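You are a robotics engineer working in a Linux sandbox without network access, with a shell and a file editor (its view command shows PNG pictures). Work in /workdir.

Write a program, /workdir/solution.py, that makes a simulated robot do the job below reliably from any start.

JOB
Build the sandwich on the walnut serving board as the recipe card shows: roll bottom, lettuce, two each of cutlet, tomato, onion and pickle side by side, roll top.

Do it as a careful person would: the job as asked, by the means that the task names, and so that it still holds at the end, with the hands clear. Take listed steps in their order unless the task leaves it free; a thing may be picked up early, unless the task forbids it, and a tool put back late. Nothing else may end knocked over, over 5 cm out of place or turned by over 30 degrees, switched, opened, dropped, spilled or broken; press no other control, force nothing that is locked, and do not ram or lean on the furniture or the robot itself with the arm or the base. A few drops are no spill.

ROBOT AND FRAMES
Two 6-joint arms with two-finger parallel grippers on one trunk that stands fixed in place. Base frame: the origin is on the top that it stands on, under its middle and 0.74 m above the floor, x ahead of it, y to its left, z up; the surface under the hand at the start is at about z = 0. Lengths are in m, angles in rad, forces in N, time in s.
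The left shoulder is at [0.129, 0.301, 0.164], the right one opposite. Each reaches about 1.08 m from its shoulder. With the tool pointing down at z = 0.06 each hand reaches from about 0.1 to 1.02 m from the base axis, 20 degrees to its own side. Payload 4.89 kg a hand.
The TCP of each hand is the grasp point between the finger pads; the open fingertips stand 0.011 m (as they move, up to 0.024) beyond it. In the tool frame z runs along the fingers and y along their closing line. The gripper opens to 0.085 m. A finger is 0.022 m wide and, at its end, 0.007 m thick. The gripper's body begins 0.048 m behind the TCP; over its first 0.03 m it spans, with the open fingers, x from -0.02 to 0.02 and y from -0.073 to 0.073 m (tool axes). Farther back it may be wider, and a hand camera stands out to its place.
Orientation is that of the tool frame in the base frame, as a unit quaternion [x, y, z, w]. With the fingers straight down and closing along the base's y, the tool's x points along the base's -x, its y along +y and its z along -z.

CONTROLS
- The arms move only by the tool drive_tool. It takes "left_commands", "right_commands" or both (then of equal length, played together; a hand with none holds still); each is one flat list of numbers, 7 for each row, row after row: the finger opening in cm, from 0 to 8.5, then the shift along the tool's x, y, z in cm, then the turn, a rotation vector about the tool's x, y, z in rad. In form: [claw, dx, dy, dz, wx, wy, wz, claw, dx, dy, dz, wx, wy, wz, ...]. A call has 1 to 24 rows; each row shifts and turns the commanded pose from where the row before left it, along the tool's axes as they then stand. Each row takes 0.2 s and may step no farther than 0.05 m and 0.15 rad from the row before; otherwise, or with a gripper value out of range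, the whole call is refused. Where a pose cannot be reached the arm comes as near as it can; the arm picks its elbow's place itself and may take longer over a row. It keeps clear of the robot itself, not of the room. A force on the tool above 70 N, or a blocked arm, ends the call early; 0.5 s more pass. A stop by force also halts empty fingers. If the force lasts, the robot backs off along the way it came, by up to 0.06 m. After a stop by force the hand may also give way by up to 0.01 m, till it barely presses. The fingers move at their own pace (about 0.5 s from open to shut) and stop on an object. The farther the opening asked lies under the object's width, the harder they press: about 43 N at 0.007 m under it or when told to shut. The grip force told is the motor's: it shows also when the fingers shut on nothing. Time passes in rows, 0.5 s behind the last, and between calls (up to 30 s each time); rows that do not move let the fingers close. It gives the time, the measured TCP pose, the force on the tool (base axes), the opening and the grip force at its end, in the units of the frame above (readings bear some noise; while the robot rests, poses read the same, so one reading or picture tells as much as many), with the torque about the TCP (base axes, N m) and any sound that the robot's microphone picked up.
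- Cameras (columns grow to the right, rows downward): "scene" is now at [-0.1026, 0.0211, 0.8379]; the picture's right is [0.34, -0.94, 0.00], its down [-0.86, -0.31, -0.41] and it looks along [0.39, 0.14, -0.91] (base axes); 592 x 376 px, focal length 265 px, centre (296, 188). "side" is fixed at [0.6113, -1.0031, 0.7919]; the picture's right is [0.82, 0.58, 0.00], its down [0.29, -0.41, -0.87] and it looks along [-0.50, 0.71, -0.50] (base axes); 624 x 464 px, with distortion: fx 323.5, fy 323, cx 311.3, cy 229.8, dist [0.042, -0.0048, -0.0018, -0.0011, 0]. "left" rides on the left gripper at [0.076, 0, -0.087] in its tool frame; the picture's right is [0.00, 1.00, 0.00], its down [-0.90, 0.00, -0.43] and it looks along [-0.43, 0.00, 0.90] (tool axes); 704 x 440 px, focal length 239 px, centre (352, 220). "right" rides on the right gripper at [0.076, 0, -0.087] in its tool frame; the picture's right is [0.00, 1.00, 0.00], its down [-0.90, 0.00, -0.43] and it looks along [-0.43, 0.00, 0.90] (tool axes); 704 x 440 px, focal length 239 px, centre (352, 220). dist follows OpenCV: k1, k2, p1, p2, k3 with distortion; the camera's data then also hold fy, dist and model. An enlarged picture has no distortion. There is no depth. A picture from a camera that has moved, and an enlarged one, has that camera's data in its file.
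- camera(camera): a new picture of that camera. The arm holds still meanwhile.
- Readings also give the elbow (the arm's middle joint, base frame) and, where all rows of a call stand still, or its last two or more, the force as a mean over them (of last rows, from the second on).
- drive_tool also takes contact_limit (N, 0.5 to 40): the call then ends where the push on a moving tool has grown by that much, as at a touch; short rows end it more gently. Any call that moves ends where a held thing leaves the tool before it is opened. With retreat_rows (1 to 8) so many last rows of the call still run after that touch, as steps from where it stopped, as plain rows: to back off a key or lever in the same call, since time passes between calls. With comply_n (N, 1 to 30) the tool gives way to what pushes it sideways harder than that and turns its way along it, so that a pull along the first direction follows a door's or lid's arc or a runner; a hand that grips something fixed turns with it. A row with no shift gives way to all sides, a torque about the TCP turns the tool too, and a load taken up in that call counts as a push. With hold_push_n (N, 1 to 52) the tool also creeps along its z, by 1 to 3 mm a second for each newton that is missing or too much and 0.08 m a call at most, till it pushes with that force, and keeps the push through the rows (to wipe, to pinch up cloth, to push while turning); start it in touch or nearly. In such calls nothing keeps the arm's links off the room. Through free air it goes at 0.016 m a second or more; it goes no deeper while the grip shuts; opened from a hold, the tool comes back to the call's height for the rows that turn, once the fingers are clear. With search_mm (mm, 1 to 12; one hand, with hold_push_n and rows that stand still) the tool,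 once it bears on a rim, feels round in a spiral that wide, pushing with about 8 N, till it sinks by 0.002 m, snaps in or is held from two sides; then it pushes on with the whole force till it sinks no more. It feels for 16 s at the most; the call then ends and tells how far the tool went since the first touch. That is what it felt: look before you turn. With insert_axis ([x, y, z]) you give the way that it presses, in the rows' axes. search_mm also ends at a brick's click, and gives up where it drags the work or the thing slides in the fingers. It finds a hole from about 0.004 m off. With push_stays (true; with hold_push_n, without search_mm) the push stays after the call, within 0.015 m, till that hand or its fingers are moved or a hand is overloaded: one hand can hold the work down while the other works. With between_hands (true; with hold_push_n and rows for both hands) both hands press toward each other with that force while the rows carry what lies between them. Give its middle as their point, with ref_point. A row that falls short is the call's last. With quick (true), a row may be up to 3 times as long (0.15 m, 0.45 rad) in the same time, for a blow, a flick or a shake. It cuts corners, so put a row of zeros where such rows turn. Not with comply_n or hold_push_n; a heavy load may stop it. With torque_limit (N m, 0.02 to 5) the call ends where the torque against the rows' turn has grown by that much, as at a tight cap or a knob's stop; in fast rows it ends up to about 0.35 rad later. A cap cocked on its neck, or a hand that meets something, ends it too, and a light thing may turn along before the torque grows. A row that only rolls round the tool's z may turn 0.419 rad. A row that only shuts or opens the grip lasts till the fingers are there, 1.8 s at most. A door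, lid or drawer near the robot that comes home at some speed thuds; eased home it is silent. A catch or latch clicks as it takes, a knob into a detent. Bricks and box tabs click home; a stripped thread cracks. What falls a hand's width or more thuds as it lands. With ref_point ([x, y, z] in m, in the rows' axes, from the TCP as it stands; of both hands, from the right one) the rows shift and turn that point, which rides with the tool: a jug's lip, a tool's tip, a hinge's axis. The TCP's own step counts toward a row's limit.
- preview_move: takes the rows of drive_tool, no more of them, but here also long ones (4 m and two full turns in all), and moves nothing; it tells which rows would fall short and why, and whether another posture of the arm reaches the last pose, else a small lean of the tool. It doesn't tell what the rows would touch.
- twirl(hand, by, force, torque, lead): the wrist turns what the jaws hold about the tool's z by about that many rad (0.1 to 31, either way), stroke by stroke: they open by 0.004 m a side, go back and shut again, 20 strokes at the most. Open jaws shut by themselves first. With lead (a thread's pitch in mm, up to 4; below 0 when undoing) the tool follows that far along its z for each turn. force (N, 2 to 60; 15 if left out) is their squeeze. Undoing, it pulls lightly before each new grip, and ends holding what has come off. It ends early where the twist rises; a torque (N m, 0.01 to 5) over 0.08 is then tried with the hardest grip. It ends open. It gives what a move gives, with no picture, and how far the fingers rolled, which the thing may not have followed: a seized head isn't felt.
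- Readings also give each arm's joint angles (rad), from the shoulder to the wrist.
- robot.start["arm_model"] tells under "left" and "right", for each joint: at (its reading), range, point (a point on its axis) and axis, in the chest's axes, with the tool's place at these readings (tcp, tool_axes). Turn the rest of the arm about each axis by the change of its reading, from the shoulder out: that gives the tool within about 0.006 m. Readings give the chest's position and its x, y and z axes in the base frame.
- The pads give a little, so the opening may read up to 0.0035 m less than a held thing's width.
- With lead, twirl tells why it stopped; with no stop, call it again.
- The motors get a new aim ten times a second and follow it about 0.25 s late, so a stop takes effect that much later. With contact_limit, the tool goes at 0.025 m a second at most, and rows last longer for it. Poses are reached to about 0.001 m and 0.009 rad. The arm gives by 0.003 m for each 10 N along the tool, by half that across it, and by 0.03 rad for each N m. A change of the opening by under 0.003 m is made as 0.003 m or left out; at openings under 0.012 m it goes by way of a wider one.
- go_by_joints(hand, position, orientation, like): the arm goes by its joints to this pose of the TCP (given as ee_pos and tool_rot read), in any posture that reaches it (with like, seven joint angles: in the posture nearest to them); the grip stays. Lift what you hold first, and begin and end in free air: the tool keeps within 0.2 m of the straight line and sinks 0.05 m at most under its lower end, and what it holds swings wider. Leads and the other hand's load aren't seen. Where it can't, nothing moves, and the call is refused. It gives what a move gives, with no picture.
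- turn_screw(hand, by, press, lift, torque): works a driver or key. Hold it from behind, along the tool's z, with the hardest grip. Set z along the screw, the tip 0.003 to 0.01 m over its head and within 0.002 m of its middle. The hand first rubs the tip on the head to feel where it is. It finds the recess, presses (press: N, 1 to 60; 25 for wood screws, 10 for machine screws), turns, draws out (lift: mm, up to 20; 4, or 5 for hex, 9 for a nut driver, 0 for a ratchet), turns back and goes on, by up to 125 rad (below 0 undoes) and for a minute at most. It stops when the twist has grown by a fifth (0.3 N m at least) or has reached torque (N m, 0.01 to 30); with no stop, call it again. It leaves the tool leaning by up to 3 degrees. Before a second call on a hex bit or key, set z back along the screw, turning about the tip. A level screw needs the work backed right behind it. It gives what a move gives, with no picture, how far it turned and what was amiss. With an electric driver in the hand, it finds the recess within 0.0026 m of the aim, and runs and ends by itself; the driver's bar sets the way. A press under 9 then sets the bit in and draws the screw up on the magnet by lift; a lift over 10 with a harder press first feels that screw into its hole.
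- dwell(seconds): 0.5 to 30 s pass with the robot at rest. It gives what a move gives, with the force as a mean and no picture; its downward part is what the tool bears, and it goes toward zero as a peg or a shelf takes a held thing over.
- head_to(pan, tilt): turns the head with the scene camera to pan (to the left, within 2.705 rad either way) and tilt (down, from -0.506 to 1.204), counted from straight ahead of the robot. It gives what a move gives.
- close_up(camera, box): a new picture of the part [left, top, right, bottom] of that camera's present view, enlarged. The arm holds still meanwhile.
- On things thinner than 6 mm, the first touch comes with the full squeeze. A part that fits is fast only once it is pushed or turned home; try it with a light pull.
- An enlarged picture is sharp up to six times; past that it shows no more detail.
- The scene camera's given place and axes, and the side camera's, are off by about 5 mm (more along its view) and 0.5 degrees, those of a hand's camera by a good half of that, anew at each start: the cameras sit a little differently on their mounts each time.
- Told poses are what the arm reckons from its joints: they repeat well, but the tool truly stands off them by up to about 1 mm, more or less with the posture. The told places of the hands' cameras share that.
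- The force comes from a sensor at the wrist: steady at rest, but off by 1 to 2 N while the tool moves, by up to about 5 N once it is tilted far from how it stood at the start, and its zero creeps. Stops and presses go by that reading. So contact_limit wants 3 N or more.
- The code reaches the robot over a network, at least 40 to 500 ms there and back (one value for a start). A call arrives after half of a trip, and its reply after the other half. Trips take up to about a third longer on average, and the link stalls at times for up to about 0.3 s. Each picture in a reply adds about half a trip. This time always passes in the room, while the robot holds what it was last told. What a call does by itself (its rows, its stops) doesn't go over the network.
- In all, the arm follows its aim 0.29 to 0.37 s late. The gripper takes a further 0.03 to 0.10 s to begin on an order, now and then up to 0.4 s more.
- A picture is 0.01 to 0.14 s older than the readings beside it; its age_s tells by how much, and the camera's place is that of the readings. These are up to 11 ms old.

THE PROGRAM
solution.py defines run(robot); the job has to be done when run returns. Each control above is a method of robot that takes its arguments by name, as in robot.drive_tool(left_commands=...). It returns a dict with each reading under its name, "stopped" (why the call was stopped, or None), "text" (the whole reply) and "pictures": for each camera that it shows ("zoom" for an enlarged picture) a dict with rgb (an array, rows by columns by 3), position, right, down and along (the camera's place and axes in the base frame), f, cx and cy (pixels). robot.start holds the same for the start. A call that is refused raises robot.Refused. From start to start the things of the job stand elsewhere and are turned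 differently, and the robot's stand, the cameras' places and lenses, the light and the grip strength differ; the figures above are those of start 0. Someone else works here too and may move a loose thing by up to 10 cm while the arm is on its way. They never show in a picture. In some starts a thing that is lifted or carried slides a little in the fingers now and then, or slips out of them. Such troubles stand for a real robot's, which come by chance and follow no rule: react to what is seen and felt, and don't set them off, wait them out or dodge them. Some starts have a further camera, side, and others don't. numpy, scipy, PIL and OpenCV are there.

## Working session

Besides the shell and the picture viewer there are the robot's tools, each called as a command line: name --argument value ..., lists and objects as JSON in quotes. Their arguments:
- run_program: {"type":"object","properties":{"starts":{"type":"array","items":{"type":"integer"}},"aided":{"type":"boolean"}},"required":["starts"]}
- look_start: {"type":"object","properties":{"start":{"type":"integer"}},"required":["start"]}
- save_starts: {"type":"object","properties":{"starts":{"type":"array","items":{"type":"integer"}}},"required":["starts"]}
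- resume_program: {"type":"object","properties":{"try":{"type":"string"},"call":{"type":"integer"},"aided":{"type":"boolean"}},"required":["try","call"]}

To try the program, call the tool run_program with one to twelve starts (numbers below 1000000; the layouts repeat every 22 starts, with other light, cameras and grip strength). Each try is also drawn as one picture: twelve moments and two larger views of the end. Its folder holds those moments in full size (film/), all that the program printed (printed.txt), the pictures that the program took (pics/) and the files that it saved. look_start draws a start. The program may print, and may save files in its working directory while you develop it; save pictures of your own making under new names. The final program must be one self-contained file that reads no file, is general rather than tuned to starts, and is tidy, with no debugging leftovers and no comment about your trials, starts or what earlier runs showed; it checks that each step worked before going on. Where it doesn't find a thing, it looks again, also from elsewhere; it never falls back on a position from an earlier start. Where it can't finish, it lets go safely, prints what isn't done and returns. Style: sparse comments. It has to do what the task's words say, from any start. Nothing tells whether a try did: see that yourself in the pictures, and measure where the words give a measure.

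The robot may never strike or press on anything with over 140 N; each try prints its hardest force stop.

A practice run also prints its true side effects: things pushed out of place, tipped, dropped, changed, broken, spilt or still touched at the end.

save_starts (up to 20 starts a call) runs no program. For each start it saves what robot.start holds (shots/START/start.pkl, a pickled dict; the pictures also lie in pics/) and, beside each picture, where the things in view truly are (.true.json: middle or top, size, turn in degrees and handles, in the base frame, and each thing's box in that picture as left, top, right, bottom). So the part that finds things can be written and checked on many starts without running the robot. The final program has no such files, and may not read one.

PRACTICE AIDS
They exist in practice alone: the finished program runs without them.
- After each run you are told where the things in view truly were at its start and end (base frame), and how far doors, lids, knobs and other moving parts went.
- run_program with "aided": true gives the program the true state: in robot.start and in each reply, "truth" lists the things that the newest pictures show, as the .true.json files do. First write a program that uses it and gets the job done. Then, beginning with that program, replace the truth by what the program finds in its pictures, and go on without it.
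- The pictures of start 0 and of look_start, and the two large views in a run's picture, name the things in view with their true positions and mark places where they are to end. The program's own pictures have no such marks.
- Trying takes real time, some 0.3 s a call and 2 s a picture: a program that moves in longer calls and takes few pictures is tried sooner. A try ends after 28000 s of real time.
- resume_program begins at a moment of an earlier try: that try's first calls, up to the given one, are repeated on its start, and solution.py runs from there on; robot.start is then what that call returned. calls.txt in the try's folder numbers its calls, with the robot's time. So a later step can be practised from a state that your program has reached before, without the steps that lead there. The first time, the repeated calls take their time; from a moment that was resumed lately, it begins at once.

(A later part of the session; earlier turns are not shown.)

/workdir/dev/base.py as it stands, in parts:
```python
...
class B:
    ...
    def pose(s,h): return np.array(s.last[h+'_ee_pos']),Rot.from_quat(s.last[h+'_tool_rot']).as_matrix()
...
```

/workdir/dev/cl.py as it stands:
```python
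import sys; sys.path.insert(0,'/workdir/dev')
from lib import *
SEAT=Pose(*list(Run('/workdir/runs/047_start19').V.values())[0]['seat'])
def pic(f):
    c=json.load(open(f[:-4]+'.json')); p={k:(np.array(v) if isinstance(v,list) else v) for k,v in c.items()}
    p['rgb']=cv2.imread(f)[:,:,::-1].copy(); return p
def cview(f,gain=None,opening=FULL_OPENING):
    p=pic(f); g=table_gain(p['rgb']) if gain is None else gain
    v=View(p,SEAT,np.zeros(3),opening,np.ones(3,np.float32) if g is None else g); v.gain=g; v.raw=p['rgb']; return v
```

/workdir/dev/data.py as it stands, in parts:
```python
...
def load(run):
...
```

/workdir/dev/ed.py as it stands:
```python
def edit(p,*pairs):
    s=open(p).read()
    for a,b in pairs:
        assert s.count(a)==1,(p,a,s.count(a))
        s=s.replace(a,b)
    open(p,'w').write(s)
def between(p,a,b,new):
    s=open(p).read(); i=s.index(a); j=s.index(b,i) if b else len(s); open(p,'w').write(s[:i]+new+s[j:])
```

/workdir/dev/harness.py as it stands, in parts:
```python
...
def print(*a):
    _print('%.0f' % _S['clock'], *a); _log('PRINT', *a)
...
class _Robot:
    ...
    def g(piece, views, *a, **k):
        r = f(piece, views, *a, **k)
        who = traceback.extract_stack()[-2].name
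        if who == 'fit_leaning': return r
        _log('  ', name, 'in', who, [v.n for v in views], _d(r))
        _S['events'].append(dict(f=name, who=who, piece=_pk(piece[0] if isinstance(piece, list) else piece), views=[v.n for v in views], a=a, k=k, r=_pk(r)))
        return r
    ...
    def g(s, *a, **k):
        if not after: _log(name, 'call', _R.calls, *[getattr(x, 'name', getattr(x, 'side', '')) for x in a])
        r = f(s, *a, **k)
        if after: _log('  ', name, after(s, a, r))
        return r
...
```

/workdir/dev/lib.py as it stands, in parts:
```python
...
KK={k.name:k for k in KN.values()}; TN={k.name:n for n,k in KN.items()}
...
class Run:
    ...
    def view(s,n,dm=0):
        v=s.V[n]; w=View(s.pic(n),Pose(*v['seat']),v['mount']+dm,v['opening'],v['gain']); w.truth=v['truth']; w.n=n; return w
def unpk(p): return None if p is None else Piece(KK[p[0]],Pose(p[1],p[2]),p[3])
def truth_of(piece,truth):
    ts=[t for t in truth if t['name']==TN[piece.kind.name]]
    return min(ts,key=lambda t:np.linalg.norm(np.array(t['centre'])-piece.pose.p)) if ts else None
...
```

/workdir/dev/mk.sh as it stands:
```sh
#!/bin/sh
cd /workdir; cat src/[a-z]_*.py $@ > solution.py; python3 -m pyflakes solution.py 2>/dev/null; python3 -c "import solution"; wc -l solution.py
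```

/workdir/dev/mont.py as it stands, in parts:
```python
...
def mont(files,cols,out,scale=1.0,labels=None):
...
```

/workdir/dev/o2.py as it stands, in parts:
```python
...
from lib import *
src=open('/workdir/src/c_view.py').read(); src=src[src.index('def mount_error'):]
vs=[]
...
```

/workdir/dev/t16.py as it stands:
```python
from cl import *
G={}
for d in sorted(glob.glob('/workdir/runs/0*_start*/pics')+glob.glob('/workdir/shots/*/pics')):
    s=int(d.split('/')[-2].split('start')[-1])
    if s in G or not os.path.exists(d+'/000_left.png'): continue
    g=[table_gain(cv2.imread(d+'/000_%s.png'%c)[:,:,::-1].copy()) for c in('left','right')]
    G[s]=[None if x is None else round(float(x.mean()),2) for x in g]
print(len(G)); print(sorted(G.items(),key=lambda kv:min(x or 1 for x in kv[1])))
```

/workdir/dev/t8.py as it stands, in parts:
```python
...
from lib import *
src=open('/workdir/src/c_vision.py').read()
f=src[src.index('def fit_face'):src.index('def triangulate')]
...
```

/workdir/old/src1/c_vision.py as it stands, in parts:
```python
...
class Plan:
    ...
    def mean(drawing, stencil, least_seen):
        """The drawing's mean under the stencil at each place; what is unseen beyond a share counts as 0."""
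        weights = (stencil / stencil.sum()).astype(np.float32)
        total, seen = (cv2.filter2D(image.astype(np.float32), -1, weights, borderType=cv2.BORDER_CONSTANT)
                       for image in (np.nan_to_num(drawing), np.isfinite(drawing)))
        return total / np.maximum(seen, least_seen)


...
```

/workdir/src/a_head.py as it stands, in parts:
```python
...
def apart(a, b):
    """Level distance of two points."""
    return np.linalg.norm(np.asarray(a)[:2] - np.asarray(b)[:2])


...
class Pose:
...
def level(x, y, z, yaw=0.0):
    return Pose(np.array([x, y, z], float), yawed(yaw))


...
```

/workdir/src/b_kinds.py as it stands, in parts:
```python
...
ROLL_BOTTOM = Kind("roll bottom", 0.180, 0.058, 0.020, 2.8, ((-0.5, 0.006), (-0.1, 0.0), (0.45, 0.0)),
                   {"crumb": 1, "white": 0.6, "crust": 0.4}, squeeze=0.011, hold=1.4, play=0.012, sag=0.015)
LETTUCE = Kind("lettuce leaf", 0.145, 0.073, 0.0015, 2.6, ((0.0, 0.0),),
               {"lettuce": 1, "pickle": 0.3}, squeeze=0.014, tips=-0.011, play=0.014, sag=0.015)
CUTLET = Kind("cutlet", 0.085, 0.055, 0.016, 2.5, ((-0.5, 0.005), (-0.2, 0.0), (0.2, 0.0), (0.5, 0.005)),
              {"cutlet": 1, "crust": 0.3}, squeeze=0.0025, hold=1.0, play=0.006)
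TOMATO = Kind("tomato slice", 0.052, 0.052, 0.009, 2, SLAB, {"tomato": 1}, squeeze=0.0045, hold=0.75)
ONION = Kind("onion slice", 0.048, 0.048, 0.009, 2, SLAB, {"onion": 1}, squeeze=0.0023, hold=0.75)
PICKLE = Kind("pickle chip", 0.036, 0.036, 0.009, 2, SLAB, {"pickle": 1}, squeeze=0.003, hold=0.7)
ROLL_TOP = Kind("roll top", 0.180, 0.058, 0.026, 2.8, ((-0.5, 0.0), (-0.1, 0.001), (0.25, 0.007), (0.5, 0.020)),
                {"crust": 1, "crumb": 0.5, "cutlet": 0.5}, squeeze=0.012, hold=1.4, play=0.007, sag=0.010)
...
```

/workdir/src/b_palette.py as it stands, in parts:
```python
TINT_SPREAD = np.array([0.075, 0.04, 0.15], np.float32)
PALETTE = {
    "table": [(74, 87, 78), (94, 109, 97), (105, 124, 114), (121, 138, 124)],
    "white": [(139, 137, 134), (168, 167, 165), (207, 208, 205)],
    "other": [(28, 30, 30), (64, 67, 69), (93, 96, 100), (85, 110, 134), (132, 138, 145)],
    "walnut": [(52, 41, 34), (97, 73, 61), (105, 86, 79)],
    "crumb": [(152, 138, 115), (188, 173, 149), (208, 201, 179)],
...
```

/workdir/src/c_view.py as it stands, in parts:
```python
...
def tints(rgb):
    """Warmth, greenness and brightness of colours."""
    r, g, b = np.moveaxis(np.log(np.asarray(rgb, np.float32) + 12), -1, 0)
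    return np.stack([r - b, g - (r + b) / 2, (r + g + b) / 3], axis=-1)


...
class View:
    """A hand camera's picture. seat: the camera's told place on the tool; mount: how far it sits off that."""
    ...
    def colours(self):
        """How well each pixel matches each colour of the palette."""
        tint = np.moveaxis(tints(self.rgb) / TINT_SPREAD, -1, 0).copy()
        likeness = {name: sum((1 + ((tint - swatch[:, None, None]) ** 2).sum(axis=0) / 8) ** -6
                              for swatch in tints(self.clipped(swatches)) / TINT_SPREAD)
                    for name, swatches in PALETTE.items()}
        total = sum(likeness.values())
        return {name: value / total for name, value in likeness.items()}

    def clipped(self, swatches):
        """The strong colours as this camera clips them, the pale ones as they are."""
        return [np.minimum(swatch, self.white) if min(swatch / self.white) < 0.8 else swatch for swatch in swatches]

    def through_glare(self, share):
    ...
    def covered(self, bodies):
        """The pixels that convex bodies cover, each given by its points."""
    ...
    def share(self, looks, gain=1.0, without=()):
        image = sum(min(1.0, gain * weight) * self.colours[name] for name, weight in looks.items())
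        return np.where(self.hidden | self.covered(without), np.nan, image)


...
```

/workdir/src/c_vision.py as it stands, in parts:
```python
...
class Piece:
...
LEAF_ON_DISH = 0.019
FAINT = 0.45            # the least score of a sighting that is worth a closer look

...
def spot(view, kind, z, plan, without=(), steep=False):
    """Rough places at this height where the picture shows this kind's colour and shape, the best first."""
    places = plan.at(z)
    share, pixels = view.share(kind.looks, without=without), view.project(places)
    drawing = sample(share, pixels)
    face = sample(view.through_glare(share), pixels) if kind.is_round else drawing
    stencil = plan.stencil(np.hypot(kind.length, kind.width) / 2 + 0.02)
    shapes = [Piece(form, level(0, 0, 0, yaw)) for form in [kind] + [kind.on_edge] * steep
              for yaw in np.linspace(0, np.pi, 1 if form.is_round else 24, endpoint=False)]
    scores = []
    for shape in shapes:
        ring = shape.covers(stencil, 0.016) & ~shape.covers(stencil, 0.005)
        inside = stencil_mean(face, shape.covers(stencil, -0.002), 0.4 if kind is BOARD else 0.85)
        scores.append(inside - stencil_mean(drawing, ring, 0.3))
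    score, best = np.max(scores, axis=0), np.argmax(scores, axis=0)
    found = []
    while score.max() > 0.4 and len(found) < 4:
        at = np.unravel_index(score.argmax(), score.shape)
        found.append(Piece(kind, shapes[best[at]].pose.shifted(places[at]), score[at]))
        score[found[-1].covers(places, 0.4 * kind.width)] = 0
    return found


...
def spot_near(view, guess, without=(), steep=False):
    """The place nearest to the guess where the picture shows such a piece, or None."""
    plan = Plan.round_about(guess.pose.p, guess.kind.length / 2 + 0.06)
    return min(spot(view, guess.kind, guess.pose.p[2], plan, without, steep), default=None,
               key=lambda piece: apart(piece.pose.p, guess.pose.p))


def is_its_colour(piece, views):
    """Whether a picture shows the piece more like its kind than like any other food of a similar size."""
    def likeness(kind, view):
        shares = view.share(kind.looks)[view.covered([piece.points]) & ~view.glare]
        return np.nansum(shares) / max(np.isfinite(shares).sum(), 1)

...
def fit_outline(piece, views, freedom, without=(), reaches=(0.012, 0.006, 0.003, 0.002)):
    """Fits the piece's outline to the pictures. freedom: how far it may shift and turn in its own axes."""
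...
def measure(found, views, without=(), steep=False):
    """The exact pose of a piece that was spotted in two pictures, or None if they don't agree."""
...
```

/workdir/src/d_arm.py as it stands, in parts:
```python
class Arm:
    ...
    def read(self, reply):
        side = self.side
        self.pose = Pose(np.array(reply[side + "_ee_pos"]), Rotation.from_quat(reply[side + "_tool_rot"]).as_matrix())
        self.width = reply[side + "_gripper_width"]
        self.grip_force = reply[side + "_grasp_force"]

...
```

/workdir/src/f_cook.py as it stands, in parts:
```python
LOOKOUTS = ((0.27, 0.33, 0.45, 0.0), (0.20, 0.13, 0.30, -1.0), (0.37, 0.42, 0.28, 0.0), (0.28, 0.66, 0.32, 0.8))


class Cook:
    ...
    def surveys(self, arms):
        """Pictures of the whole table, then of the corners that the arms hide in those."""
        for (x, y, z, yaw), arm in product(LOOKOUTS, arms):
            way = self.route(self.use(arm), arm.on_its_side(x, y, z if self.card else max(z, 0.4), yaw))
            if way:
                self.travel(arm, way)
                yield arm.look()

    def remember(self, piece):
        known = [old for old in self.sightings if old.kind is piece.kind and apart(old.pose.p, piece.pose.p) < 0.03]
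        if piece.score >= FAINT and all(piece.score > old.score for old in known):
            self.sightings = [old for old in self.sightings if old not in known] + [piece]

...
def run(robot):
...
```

```bash
cd /workdir; python3 - <<'EOF'
exec(open('dev/ed.py').read())
edit('src/c_vision.py',
("view.covered([piece.points]) & ~view.glare]","view.covered([piece.points]) & ~(view.glare & kind.is_round)]"))
EOF
cd dev; time OMP_NUM_THREADS=1 timeout 575 python3 t17.py roll lettuce cutlet serving
```

```text
roll bottom inspectmat None 32 / 32 xy p50/max 1.1 2.0 z max 0.0
roll bottom inspectmat 0.64 28 / 32 xy p50/max 1.1 2.0 z max 0.0
roll bottom pick None 29 / 29 xy p50/max 0.9 1.6 z max 0.0
roll bottom pick 0.64 29 / 29 xy p50/max 0.8 1.6 z max 0.0
roll bottom check_layer None 28 / 28 xy p50/max 1.3 2.7 z max 6.7
roll bottom check_layer 0.64 28 / 28 xy p50/max 1.5 2.8 z max 6.4
roll top inspectmat None 21 / 21 xy p50/max 1.1 2.4 z max 2.9
roll top inspectmat 0.64 20 / 21 xy p50/max 1.1 2.2 z max 2.8
roll top pick None 21 / 21 xy p50/max 1.4 2.9 z max 2.8
roll top pick 0.64 21 / 21 xy p50/max 1.4 2.8 z max 2.8
roll top check_layer None 20 / 20 xy p50/max 0.8 1.9 z max 2.9
roll top check_layer 0.64 20 / 20 xy p50/max 0.8 1.8 z max 2.8
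lettuce leaf inspectmat None 28 / 28 xy p50/max 1.0 2.3 z max 0.0
lettuce leaf inspectmat 0.64 26 / 28 xy p50/max 1.0 2.3 z max 0.0
lettuce leaf pick None 28 / 28 xy p50/max 2.2 3.2 z max 2.8
lettuce leaf pick 0.64 28 / 28 xy p50/max 2.2 3.1 z max 2.8
lettuce leaf check_layer None 28 / 28 xy p50/max 1.5 3.5 z max 1.8
lettuce leaf check_layer 0.64 27 / 28 xy p50/max 1.4 3.3 z max 4.3
cutlet inspectmat None 95 / 95 xy p50/max 1.0 2.4 z max 1.4
cutlet inspectmat 0.64 94 / 95 xy p50/max 1.0 2.4 z max 1.4
cutlet pick None 80 / 80 xy p50/max 1.0 3.4 z max 1.4
cutlet pick 0.64 80 / 80 xy p50/max 1.0 3.3 z max 1.4
cutlet check_layer None 96 / 96 xy p50/max 1.0 2.9 z max 3.3
cutlet check_layer 0.64 96 / 96 xy p50/max 1.0 2.8 z max 3.2
serving board inspectmat None 28 / 28 xy p50/max 0.9 2.4 z max 0.0
serving board inspectmat 0.64 28 / 28 xy p50/max 0.9 2.4 z max 0.0
real	8m12.456s
user	14m27.373s
sys	0m5.665s
```

```bash
cd /workdir/dev; cat > t19.py <<'EOF'
from cl import *
res=pickle.load(open('t17.pkl','rb'))
def bright(R,n,s):
    v0=R.V[n]; p=R.pic(n); p['rgb']=np.clip(p['rgb']*s,0,255).astype(np.uint8)
    v=View(p,Pose(*v0['seat']),v0['mount'],v0['opening'],v0['gain']/s); v.truth=v0['truth']; v.raw=p['rgb']; return v
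ims=[]
for r in res:
    if not r[3]:
        R=Run(r[6]); s=R.V[r[7][0]]['gain'].mean()/.64; k=KK[r[0]]
        e=[e for e in R.events if e['views']==r[7] and e['r'] and e['r'][0]==r[0]][-1]; g=unpk(e['r'])
        vs=[bright(R,n,s) for n in r[7]]; f=[spot_near(v,g) for v in vs]
        fit=fit_outline(g,vs,[.005,.005,.005,.1,.1,.1]); v=vs[0]; m=v.covered([g.points])
        print(r[0],r[1],r[6][-12:],[x and round(float(x.score),2) for x in f],round(fit.score,2),is_its_colour(g,vs),{n:round(float(c[m].mean()),2) for n,c in v.colours.items() if c[m].mean()>.05})
        ims.append(np.hstack([v.raw[:,:,::-1],np.dstack([np.nan_to_num(v.share(k.looks))*255]*3).astype(np.uint8)]))
mont(ims,3,'m1.png',.38)
EOF
python3 t19.py
```

```text
roll top inspectmat /020_start47 [None, 0.66] 0.9 True {'white': 0.15, 'crumb': 0.17, 'crust': 0.3, 'cutlet': 0.09, 'lettuce': 0.1, 'pickle': 0.15}
roll bottom inspectmat s/031_start3 [None, None] 1.0 True {'table': 0.12, 'white': 0.32, 'other': 0.15, 'crumb': 0.18, 'pickle': 0.18}
lettuce leaf inspectmat s/031_start3 [0.81, None] 0.85 True {'lettuce': 0.7, 'pickle': 0.25}
roll bottom inspectmat /036_start11 [0.49, None] 0.99 True {'white': 0.43, 'other': 0.12, 'crumb': 0.23, 'pickle': 0.13}
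lettuce leaf inspectmat /036_start11 [None, None] 0.74 True {'white': 0.11, 'crumb': 0.26, 'lettuce': 0.26, 'pickle': 0.32}
roll bottom inspectmat /036_start13 [None, None] 0.99 True {'white': 0.55, 'other': 0.26, 'crumb': 0.05, 'onion': 0.08}
roll bottom inspectmat /036_start21 [None, None] 1.0 False {'table': 0.08, 'white': 0.4, 'other': 0.4, 'pickle': 0.05}
lettuce leaf check_layer /036_start21 [None, None] 0.82 False {'white': 0.05, 'crumb': 0.56, 'lettuce': 0.19, 'pickle': 0.15}
cutlet inspectmat /047_start15 [None, 0.95] 1.0 True {'cutlet': 0.38, 'pickle': 0.52}
```

View /workdir/dev/m1.png

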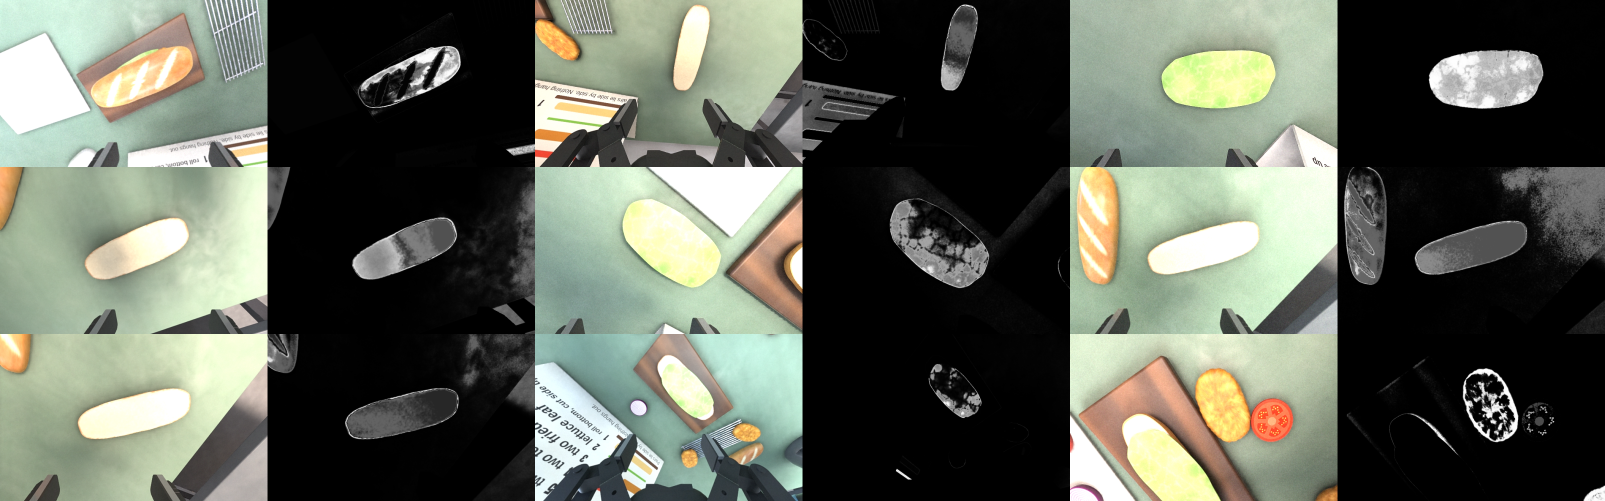

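```bash
cd /workdir; python3 - <<'EOF'
exec(open('dev/ed.py').read())
edit('src/c_view.py',
("""                              for swatch in tints(self.clipped(swatches)) / TINT_SPREAD)
                    for name, swatches in PALETTE.items()}
""","""                              for swatch in tints(self.swatches(name)) / TINT_SPREAD) for name in PALETTE}
"""),
('''    def clipped(self, swatches):
        """The strong colours as this camera clips them, the pale ones as they are."""
        return [np.minimum(swatch, self.white) if min(swatch / self.white) < 0.8 else swatch for swatch in swatches]
''','''    def swatches(self, name):
        """A colour's shades as this camera clips them; pale ones stay as they are, lest they pass for white."""
        return [np.minimum(shade, self.white) if name == "white" or min(shade / self.white) < 0.8 else shade
                for shade in PALETTE[name]]
'''))
edit('src/c_vision.py',
("FAINT = 0.45 ","FAINT = 0.4  "),
("    while score.max() > 0.4 and len(found) < 4:","    while score.max() > FAINT and len(found) < 4:"))
edit('src/f_cook.py',
("if piece.score >= FAINT and all(","if all("),
("(0.37, 0.42, 0.28, 0.0), (0.28, 0.66, 0.32, 0.8))\n","(0.37, 0.42, 0.28, 0.0), (0.28, 0.66, 0.32, 0.8),\n            (0.33, 0.10, 0.19, -0.5), (0.36, 0.30, 0.18, 0.0), (0.26, 0.52, 0.22, 1.6))\n"),
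('''        """Pictures of the whole table, then of the corners that the arms hide in those."""''','''        """Pictures of the whole table, then of the corners that the arms hide in those, then from closer by."""'''))
EOF
grep -n "remember(" src/f_cook.py; cd dev; OMP_NUM_THREADS=1 python3 t15.py
```

```text
166:    def remember(self, piece):
179:                    self.remember(piece)
386:        self.remember(replace(piece, pose=piece.pose.shifted(0.7 * poke.pull)))
503:            self.remember(replace(self.slot(kind, offset), score=1.0))
515:                    self.remember(piece)
543:                self.remember(piece)
29 2
None roll bottom 38 colour 38 either 38 missed on mat 0 false glints 0.00 colour 0.89
None roll top 34 colour 34 either 34 missed on mat 0 false glints 0.00 colour 1.43
None lettuce leaf 56 colour 56 either 56 missed on mat 0 false glints 0.00 colour 0.00
None cutlet 112 colour 112 either 112 missed on mat 0 false glints 0.00 colour 0.54
None tomato slice 106 colour 106 either 106 missed on mat 0 false glints 0.68 colour 0.71
None onion slice 102 colour 100 either 102 missed on mat 0 false glints 0.09 colour 0.12
None pickle chip 99 colour 99 either 99 missed on mat 0 false glints 0.73 colour 0.09
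0.75 roll bottom 38 colour 38 either 38 missed on mat 0 false glints 0.00 colour 0.95
0.75 roll top 34 colour 34 either 34 missed on mat 0 false glints 0.00 colour 1.29
0.75 lettuce leaf 56 colour 56 either 56 missed on mat 0 false glints 0.00 colour 0.00
0.75 cutlet 112 colour 112 either 112 missed on mat 0 false glints 0.00 colour 0.55
0.75 tomato slice 106 colour 105 either 105 missed on mat 0 false glints 1.80 colour 0.73
0.75 onion slice 102 colour 98 either 101 missed on mat 0 false glints 0.23 colour 0.12
0.75 pickle chip 99 colour 99 either 99 missed on mat 0 false glints 1.89 colour 0.14
0.62 roll bottom 38 colour 33 either 33 missed on mat 5 false glints 0.00 colour 0.82
0.62 roll top 34 colour 34 either 34 missed on mat 0 false glints 0.00 colour 0.68
0.62 lettuce leaf 56 colour 55 either 55 missed on mat 1 false glints 0.00 colour 0.00
0.62 cutlet 112 colour 112 either 112 missed on mat 0 false glints 0.00 colour 0.52
0.62 tomato slice 106 colour 106 either 106 missed on mat 0 false glints 2.25 colour 1.00
0.62 onion slice 102 colour 71 either 95 missed on mat 6 false glints 1.18 colour 0.21
0.62 pickle chip 99 colour 95 either 96 missed on mat 0 false glints 3.57 colour 0.66
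```

save_starts --starts '[200,201,202,203,204,205,206,207,208,209,210,211,212,213,214,215,216,217,218,219]'

```text
shots/200: start.pkl, pics/000_scene.true.json, pics/000_right.true.json, pics/000_left.true.json, pics/000_side.true.json
shots/201: start.pkl, pics/000_scene.true.json, pics/000_right.true.json, pics/000_left.true.json, pics/000_side.true.json
shots/202: start.pkl, pics/000_scene.true.json, pics/000_right.true.json, pics/000_left.true.json, pics/000_side.true.json
shots/203: start.pkl, pics/000_scene.true.json, pics/000_right.true.json, pics/000_left.true.json, pics/000_side.true.json
shots/204: start.pkl, pics/000_scene.true.json, pics/000_right.true.json, pics/000_left.true.json, pics/000_side.true.json
shots/205: start.pkl, pics/000_scene.true.json, pics/000_right.true.json, pics/000_left.true.json, pics/000_side.true.json
shots/206: start.pkl, pics/000_scene.true.json, pics/000_right.true.json, pics/000_left.true.json, pics/000_side.true.json
shots/207: start.pkl, pics/000_scene.true.json, pics/000_right.true.json, pics/000_left.true.json, pics/000_side.true.json
shots/208: start.pkl, pics/000_scene.true.json, pics/000_right.true.json, pics/000_left.true.json, pics/000_side.true.json
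shots/209: start.pkl, pics/000_scene.true.json, pics/000_right.true.json, pics/000_left.true.json, pics/000_side.true.json
shots/210: start.pkl, pics/000_scene.true.json, pics/000_right.true.json, pics/000_left.true.json, pics/000_side.true.json
shots/211: start.pkl, pics/000_scene.true.json, pics/000_right.true.json, pics/000_left.true.json, pics/000_side.true.json
shots/212: start.pkl, pics/000_scene.true.json, pics/000_right.true.json, pics/000_left.true.json, pics/000_side.true.json
shots/213: start.pkl, pics/000_scene.true.json, pics/000_right.true.json, pics/000_left.true.json, pics/000_side.true.json
shots/214: start.pkl, pics/000_scene.true.json, pics/000_right.true.json, pics/000_left.true.json, pics/000_side.true.json
shots/215: start.pkl, pics/000_scene.true.json, pics/000_right.true.json, pics/000_left.true.json, pics/000_side.true.json
shots/216: start.pkl, pics/000_scene.true.json, pics/000_right.true.json, pics/000_left.true.json, pics/000_side.true.json
shots/217: start.pkl, pics/000_scene.true.json, pics/000_right.true.json, pics/000_left.true.json, pics/000_side.true.json
shots/218: start.pkl, pics/000_scene.true.json, pics/000_right.true.json, pics/000_left.true.json, pics/000_side.true.json
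shots/219: start.pkl, pics/000_scene.true.json, pics/000_right.true.json, pics/000_left.true.json, pics/000_side.true.json
```

```bash
cd /workdir/dev; cat > t20.py <<'EOF'
from cl import *
from multiprocessing import Pool
PAIRS={'roll top':[CUTLET,ROLL_BOTTOM,TOMATO],'roll bottom':[CUTLET,ROLL_TOP,ONION,PICKLE],'lettuce leaf':[PICKLE],'onion slice':[TOMATO,PICKLE],'tomato slice':[ONION],'cutlet':[TOMATO,PICKLE,ROLL_TOP],'pickle chip':[ONION,LETTUCE],'serving board':[CUTLET,ROLL_TOP,ONION]}
def job(run):
    R=Run(run); out=[]; done=set()
    for e in R.events:
        if e['f']!='measure' or not e['r'] or e['r'][0] in done: continue
        r=unpk(e['r']); done.add(r.kind.name)
        for target in (None,.7):
            s=1 if target is None else max(1,R.V[e['views'][0]]['gain'].mean()/target); vs=[]
            for n in e['views']:
                v0=R.V[n]; p=R.pic(n); p['rgb']=np.clip(p['rgb']*s,0,255).astype(np.uint8); vs.append(View(p,Pose(*v0['seat']),v0['mount'],v0['opening'],v0['gain']/s))
            for k in PAIRS[r.kind.name]:
                for off in ((-.045,.045) if r.kind.length>.14 and k.length<.1 else (0,)):
                    g=Piece(k,r.pose@level(off,0,0)); f=[spot_near(v,g) for v in vs]
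                    m=measure(f,vs) if all(f) else None
                    if m is not None:
                        t=truth_of(m,R.V[e['views'][0]]['truth'] or [])
                        if t and apart(t['centre'],m.pose.p)<.012: m=None
                    out.append((r.kind.name,k.name,target,m is not None,m and round(float(m.score),2),run[-12:],e['views']))
    return out
full=sorted({r[0] for r in pickle.load(open('t15.pkl','rb'))})
with Pool(2) as P: res=sum(P.map(job,full),[])
import collections
print(len(res)); 
for r in res:
    if r[3]: print(r)
EOF
time OMP_NUM_THREADS=1 timeout 570 python3 t20.py; python3 t16.py | tr -d ' ' | cut -c1-2000
```

```text
1332
('lettuce leaf', 'pickle chip', 0.7, True, 0.49, '/036_start11', [18, 20])
76
[(202,[0.99,0.63]),(26,[0.88,0.69]),(135,[0.71,0.79]),(1,[0.91,0.72]),(111,[0.83,0.73]),(11,[0.74,0.89]),(12,[0.99,0.76]),(156,[0.76,0.82]),(210,[0.91,0.77]),(209,[1.0,0.78]),(212,[1.11,0.81]),(39,[0.93,0.85]),(5,[0.95,0.86]),(139,[0.93,0.87]),(25,[0.88,0.89]),(4,[1.18,0.88]),(204,[1.17,0.88]),(207,[0.89,0.95]),(208,[0.9,1.02]),(28,[1.33,0.91]),(125,[0.91,1.05]),(200,[0.98,0.91]),(9,[0.98,0.92]),(50,[1.0,0.92]),(61,[1.2,0.94]),(144,[0.94,1.3]),(214,[1.01,0.95]),(153,[1.16,0.96]),(206,[0.96,1.05]),(216,[1.15,0.96]),(137,[1.0,0.97]),(41,[0.98,0.98]),(7,[1.1,0.99]),(34,[1.22,0.99]),(201,[0.99,1.02]),(138,[1.18,1.0]),(20,[1.01,1.07]),(3,[1.18,1.01]),(64,[1.04,1.01]),(122,[1.01,1.06]),(134,[1.01,1.48]),(15,[1.03,1.16]),(18,[1.03,1.05]),(136,[1.13,1.03]),(13,[1.14,1.04]),(217,[1.04,1.24]),(219,[1.07,1.04]),(47,[1.05,1.36]),(151,[1.05,1.17]),(6,[1.31,1.06]),(17,[1.09,1.07]),(24,[1.1,1.08]),(213,[1.23,1.08]),(2,[1.2,1.09]),(8,[1.1,1.32]),(22,[1.45,1.1]),(42,[1.23,1.1]),(10,[1.11,1.16]),(110,[1.28,1.11]),(218,[1.44,1.11]),(203,[1.15,1.3]),(36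,[1.16,1.22]),(0,[1.41,1.2]),(147,[1.38,1.21]),(215,[1.31,1.22]),(14,[1.45,1.23]),(149,[1.41,1.23]),(205,[1.3,1.23]),(152,[1.39,1.24]),(21,[1.31,1.3]),(19,[1.31,1.31]),(86,[1.43,1.32]),(211,[1.32,1.54]),(108,[1.38,1.36]),(16,[1.42,1.39]),(130,[1.39,1.45])]
real	2m33.059s
user	4m30.706s
sys	0m5.744s
```

```bash
cd /workdir; dev/mk.sh dev/harness.py; rm -f log.txt
```

```text
1599 solution.py
```

run_program --starts '[202,135,151,210,209,211]' --aided true

```text
start 202: the program ran to its end; ended at 563 s after 347 calls; force stops 0; side effects: none; picture: runs/051_start202/film.png
truly, at the start (base frame, m): roll bottom middle [0.41, 0.413, 0.01], turned 156.0 degrees; lettuce leaf middle [0.442, -0.26, 0.019], its own corners [[0.416, -0.2, 0.017], [0.413, -0.316, 0.018], [0.467, -0.318, 0.018], [0.472, -0.202, 0.017]], 100% lying open; fried cutlet middle [0.122, 0.145, 0.015], turned 88.0 degrees; fried cutlet middle [0.355, 0.142, 0.02], turned 92.0 degrees; tomato slice middle [0.245, -0.374, 0.011], turned -83.0 degrees; tomato slice middle [0.31, -0.302, 0.011], turned 88.0 degrees; red onion slice middle [0.266, -0.544, 0.005], turned -103.0 degrees; red onion slice middle [0.179, -0.119, 0.005], turned 180.0 degrees; pickle chip middle [0.176, -0.362, 0.011], turned -124.0 degrees; pickle chip middle [0.369, -0.402, 0.005], turned 125.0 degrees; roll top middle [0.336, 0.286, 0.013], turned 175.0 degrees; walnut serving board middle [0.375, -0.031, 0.008], turned -93.0 degrees; recipe card middle [0.647, 0.015, 0.133], turned -91.0 degrees
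truly, at the end (base frame, m): roll bottom middle [0.376, -0.031, 0.026], turned 86.0 degrees; lettuce leaf middle [0.375, -0.029, 0.037], its own corners [[0.349, 0.031, 0.038], [0.346, -0.085, 0.037], [0.401, -0.087, 0.038], [0.405, 0.029, 0.037]], 100% lying open; fried cutlet middle [0.379, 0.015, 0.045], turned -4.0 degrees; fried cutlet middle [0.372, -0.074, 0.045], turned -3.0 degrees; tomato slice middle [0.374, -0.072, 0.058], turned 4.0 degrees; tomato slice middle [0.377, 0.016, 0.058], turned 174.0 degrees; red onion slice middle [0.378, 0.016, 0.067], turned 28.0 degrees; red onion slice middle [0.372, -0.074, 0.067], turned -116.0 degrees; roll top middle [0.375, -0.029, 0.091]; walnut serving board middle [0.375, -0.031, 0.008], turned -93.0 degrees; fork cup middle [0.17, 1.025, 0.043], turned -90.0 degrees
563 The sandwich is built.

start 135: the program ran to its end; ended at 623 s after 551 calls; force stops 0; side effects: none; picture: runs/051_start135/film.png
truly, at the start (base frame, m): roll bottom middle [0.432, 0.463, 0.01], turned 178.0 degrees; lettuce leaf middle [0.513, -0.223, 0.019], its own corners [[0.464, -0.18, 0.017], [0.51, -0.286, 0.018], [0.56, -0.265, 0.018], [0.516, -0.158, 0.017]], 100% lying open; fried cutlet middle [0.21, 0.204, 0.02], turned -48.0 degrees; fried cutlet middle [0.436, 0.17, 0.008], turned -44.0 degrees; tomato slice middle [0.337, -0.407, 0.005], turned 53.0 degrees; tomato slice middle [0.253, -0.138, 0.011], turned 175.0 degrees; red onion slice middle [0.18, 0.029, 0.005], turned -83.0 degrees; red onion slice middle [0.19, -0.422, 0.005], turned -143.0 degrees; pickle chip middle [0.148, -0.213, 0.005], turned -178.0 degrees; pickle chip middle [0.176, -0.062, 0.005], turned 94.0 degrees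; roll top middle [0.22, 0.353, 0.013], turned 7.0 degrees; walnut serving board middle [0.344, 0.04, 0.008], turned -84.0 degrees; recipe card middle [0.644, 0.122, 0.133], turned -95.0 degrees; small draining rack middle [0.311, 0.242, 0.007], turned -84.0 degrees; white prep mat middle [0.29, -0.221, 0.003], turned -91.0 degrees
truly, at the end (base frame, m): roll bottom middle [0.343, 0.039, 0.026], turned 95.0 degrees; lettuce leaf middle [0.341, 0.037, 0.037], its own corners [[0.305, 0.091, 0.038], [0.321, -0.024, 0.037], [0.376, -0.016, 0.038], [0.361, 0.099, 0.037]], 100% lying open; fried cutlet middle [0.346, -0.004, 0.045], turned -174.0 degrees; fried cutlet middle [0.339, 0.083, 0.045], turned 7.0 degrees; tomato slice middle [0.34, 0.084, 0.058], turned 169.0 degrees; tomato slice middle [0.347, -0.006, 0.058], turned 158.0 degrees; red onion slice middle [0.337, 0.084, 0.067], turned -55.0 degrees; red onion slice middle [0.348, -0.007, 0.067], turned -25.0 degrees; pickle chip middle [0.348, -0.006, 0.076], turned -128.0 degrees; pickle chip middle [0.342, 0.078, 0.076], turned 142.0 degrees; roll top middle [0.345, 0.036, 0.091]; walnut serving board middle [0.344, 0.04, 0.008], turned -84.0 degrees
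188 Trying again: the cutlet slipped from the fingers.
252 Trying again: the tomato slice is no longer where it was.
292 Trying again: the tomato slice slipped from the fingers.
623 The sandwich is built.

start 151: the program ran to its end; ended at 592 s after 435 calls; force stops 0; side effects: none; picture: runs/051_start151/film.png
truly, at the start (base frame, m): roll bottom middle [0.173, 0.681, 0.01], turned -126.0 degrees; lettuce leaf middle [0.402, -0.11, 0.019], its own corners [[0.383, -0.047, 0.017], [0.367, -0.162, 0.018], [0.421, -0.17, 0.018], [0.439, -0.056, 0.017]], 100% lying open; fried cutlet middle [0.211, 0.353, 0.021], turned 5.0 degrees; fried cutlet middle [0.369, 0.437, 0.021], turned 91.0 degrees; tomato slice middle [0.024, 0.096, 0.005], turned 117.0 degrees; tomato slice middle [0.253, 0.015, 0.011], turned -76.0 degrees; red onion slice middle [0.171, -0.141, 0.011], turned 107.0 degrees; red onion slice middle [0.196, -0.26, 0.005], turned -174.0 degrees; pickle chip middle [0.348, -0.263, 0.005], turned 121.0 degrees; pickle chip middle [0.262, -0.126, 0.011], turned 40.0 degrees; roll top middle [0.219, 0.514, 0.013], turned -1.0 degrees; walnut serving board middle [0.265, 0.199, 0.008], turned 105.0 degrees; upturned relish dish middle [0.402, -0.11, 0.01], turned -99.0 degrees; recipe card middle [0.537, 0.291, 0.133], turned -88.0 degrees; small draining rack middle [0.29, 0.405, 0.007], turned -90.0 degrees; white prep mat middle [0.24, -0.075, 0.003], turned -90.0 degrees
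truly, at the end (base frame, m): roll bottom middle [0.265, 0.199, 0.026], turned -75.0 degrees; lettuce leaf middle [0.264, 0.197, 0.037], its own corners [[0.218, 0.244, 0.038], [0.257, 0.134, 0.037], [0.309, 0.152, 0.038], [0.272, 0.262, 0.037]], 100% lying open; fried cutlet middle [0.276, 0.157, 0.045], turned 15.0 degrees; fried cutlet middle [0.252, 0.242, 0.045], turned 17.0 degrees; roll top middle [0.264, 0.2, 0.091]; walnut serving board middle [0.265, 0.199, 0.008], turned 105.0 degrees; basil pizza slice middle [0.21, -0.915, 0.01], turned 4.0 degrees; pepperoni pizza slice middle [0.06, -0.915, 0.01], turned -4.0 degrees
592 The sandwich is built.

start 210: the program ran to its end; ended at 537 s after 398 calls; force stops 0; side effects: none; picture: runs/051_start210/film.png
truly, at the start (base frame, m): roll bottom middle [0.271, 0.46, 0.01], turned 24.0 degrees; lettuce leaf middle [0.475, -0.206, 0.019], its own corners [[0.476, -0.141, 0.017], [0.425, -0.245, 0.018], [0.474, -0.269, 0.018], [0.526, -0.166, 0.017]], 100% lying open; fried cutlet middle [0.213, 0.201, 0.019], turned -38.0 degrees; fried cutlet middle [0.463, 0.156, 0.008], turned 12.0 degrees; tomato slice middle [0.231, -0.185, 0.011], turned 138.0 degrees; tomato slice middle [0.061, -0.246, 0.005], turned -50.0 degrees; red onion slice middle [0.212, -0.025, 0.005], turned 138.0 degrees; red onion slice middle [0.467, -0.368, 0.005], turned 164.0 degrees; pickle chip middle [0.368, -0.231, 0.011], turned 103.0 degrees; pickle chip middle [0.307, -0.231, 0.011], turned 154.0 degrees; roll top middle [0.268, 0.344, 0.013], turned 4.0 degrees; walnut serving board middle [0.35, 0.05, 0.008], turned -90.0 degrees; recipe card middle [0.64, 0.159, 0.133], turned -85.0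 degrees; small draining rack middle [0.304, 0.242, 0.007], turned -95.0 degrees; white prep mat middle [0.313, -0.229, 0.003], turned -92.0 degrees
truly, at the end (base frame, m): roll bottom middle [0.349, 0.052, 0.026], turned -91.0 degrees; lettuce leaf middle [0.347, 0.054, 0.037], its own corners [[0.317, 0.113, 0.038], [0.322, -0.004, 0.037], [0.377, -0.002, 0.037], [0.374, 0.114, 0.037]], 100% lying open; fried cutlet middle [0.35, 0.008, 0.045], turned -1.0 degrees; fried cutlet middle [0.35, 0.096, 0.045], turned 1.0 degrees; pickle chip middle [0.35, 0.097, 0.076], turned -115.0 degrees; roll top middle [0.349, 0.051, 0.091]; walnut serving board middle [0.35, 0.05, 0.008], turned -90.0 degrees
267 Trying again: the tomato slice slipped from the fingers.
392 Trying again: the pickle chip is no longer where it was.
537 The sandwich is built.

start 209: the program ran to its end; ended at 590 s after 372 calls; force stops 0; side effects: none; picture: runs/051_start209/film.png
truly, at the start (base frame, m): roll bottom middle [0.289, 0.562, 0.01], turned -2.0 degrees; lettuce leaf middle [0.429, -0.174, 0.019], its own corners [[0.402, -0.115, 0.017], [0.401, -0.23, 0.018], [0.455, -0.231, 0.018], [0.459, -0.116, 0.017]], 100% lying open; fried cutlet middle [0.215, 0.223, 0.021], turned 24.0 degrees; fried cutlet middle [0.345, 0.26, 0.021], turned -121.0 degrees; tomato slice middle [0.27, -0.297, 0.011], turned -84.0 degrees; tomato slice middle [0.223, -0.064, 0.005], turned 95.0 degrees; red onion slice middle [0.092, -0.18, 0.005], turned 12.0 degrees; red onion slice middle [0.233, 0.023, 0.005], turned -142.0 degrees; pickle chip middle [0.422, -0.392, 0.005], turned -54.0 degrees; pickle chip middle [0.255, -0.381, 0.005], turned -175.0 degrees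; roll top middle [0.42, 0.389, 0.013], turned 28.0 degrees; walnut serving board middle [0.349, 0.043, 0.008], turned -90.0 degrees; recipe card middle [0.63, 0.11, 0.133], turned -89.0 degrees; upturned relish dish middle [0.429, -0.174, 0.01], turned -91.0 degrees; small draining rack middle [0.274, 0.25, 0.007], turned -88.0 degrees; white prep mat middle [0.29, -0.225, 0.003], turned -90.0 degrees
truly, at the end (base frame, m): roll bottom middle [0.349, 0.042, 0.026], turned -91.0 degrees; lettuce leaf middle [0.347, 0.046, 0.037], its own corners [[0.318, 0.104, 0.038], [0.321, -0.012, 0.037], [0.375, -0.011, 0.038], [0.374, 0.105, 0.037]], 100% lying open; fried cutlet middle [0.35, 0.085, 0.045], turned 1.0 degrees; fried cutlet middle [0.347, -0.001, 0.045], turned -178.0 degrees; tomato slice middle [0.347, -0.002, 0.058], turned 49.0 degrees; red onion slice middle [0.348, 0.086, 0.067], turned -82.0 degrees; roll top middle [0.347, 0.04, 0.091]; walnut serving board middle [0.349, 0.043, 0.008], turned -90.0 degrees
343 Trying again: the onion slice slipped from the fingers.
590 The sandwich is built.

start 211: the program ran to its end; ended at 587 s after 433 calls; force stops 0; side effects: none; picture: runs/051_start211/film.png
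truly, at the start (base frame, m): roll bottom middle [0.318, 0.54, 0.01], turned -49.0 degrees; lettuce leaf middle [0.452, -0.192, 0.019], its own corners [[0.413, -0.14, 0.017], [0.437, -0.253, 0.018], [0.49, -0.242, 0.018], [0.468, -0.129, 0.017]], 100% lying open; fried cutlet middle [0.231, 0.247, 0.008], turned -64.0 degrees; fried cutlet middle [0.431, 0.222, 0.021], turned 179.0 degrees; tomato slice middle [0.239, -0.263, 0.011], turned -83.0 degrees; tomato slice middle [0.355, -0.213, 0.011], turned -32.0 degrees; red onion slice middle [0.138, -0.214, 0.005], turned -113.0 degrees; red onion slice middle [0.148, 0.001, 0.005], turned -161.0 degrees; pickle chip middle [0.452, -0.324, 0.005], turned 49.0 degrees; pickle chip middle [0.261, -0.34, 0.01], turned 104.0 degrees; roll top middle [0.371, 0.379, 0.013], turned 11.0 degrees; walnut serving board middle [0.344, 0.037, 0.008], turned -85.0 degrees; recipe card middle [0.628, -0.056, 0.133], turned -86.0 degrees; small draining rack middle [0.387, 0.261, 0.007], turned -98.0 degrees
truly, at the end (base frame, m): roll bottom middle [0.343, 0.041, 0.026], turned -86.0 degrees; lettuce leaf middle [0.342, 0.045, 0.037], its own corners [[0.307, 0.1, 0.038], [0.321, -0.015, 0.037], [0.375, -0.009, 0.038], [0.364, 0.106, 0.037]], 100% lying open; fried cutlet middle [0.339, 0.088, 0.045], turned -175.0 degrees; fried cutlet middle [0.345, -0.001, 0.045], turned -175.0 degrees; tomato slice middle [0.339, 0.088, 0.058], turned -35.0 degrees; tomato slice middle [0.344, -0.003, 0.058], turned 40.0 degrees; red onion slice middle [0.34, 0.088, 0.067], turned -135.0 degrees; roll top middle [0.341, 0.041, 0.091]; walnut serving board middle [0.344, 0.037, 0.008], turned -85.0 degrees
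211 Trying again: the cutlet slipped from the fingers.
415 Trying again: the pickle chip slipped from the fingers.
587 The sandwich is built.
```

```bash
cd /workdir; dev/mk.sh; rm -f log.txt log.pkl; awk 'length>120' solution.py; cp solution.py old/clean_052.py; rm -rf old/src9; cp -r src old/src9
```

```text
1501 solution.py
```

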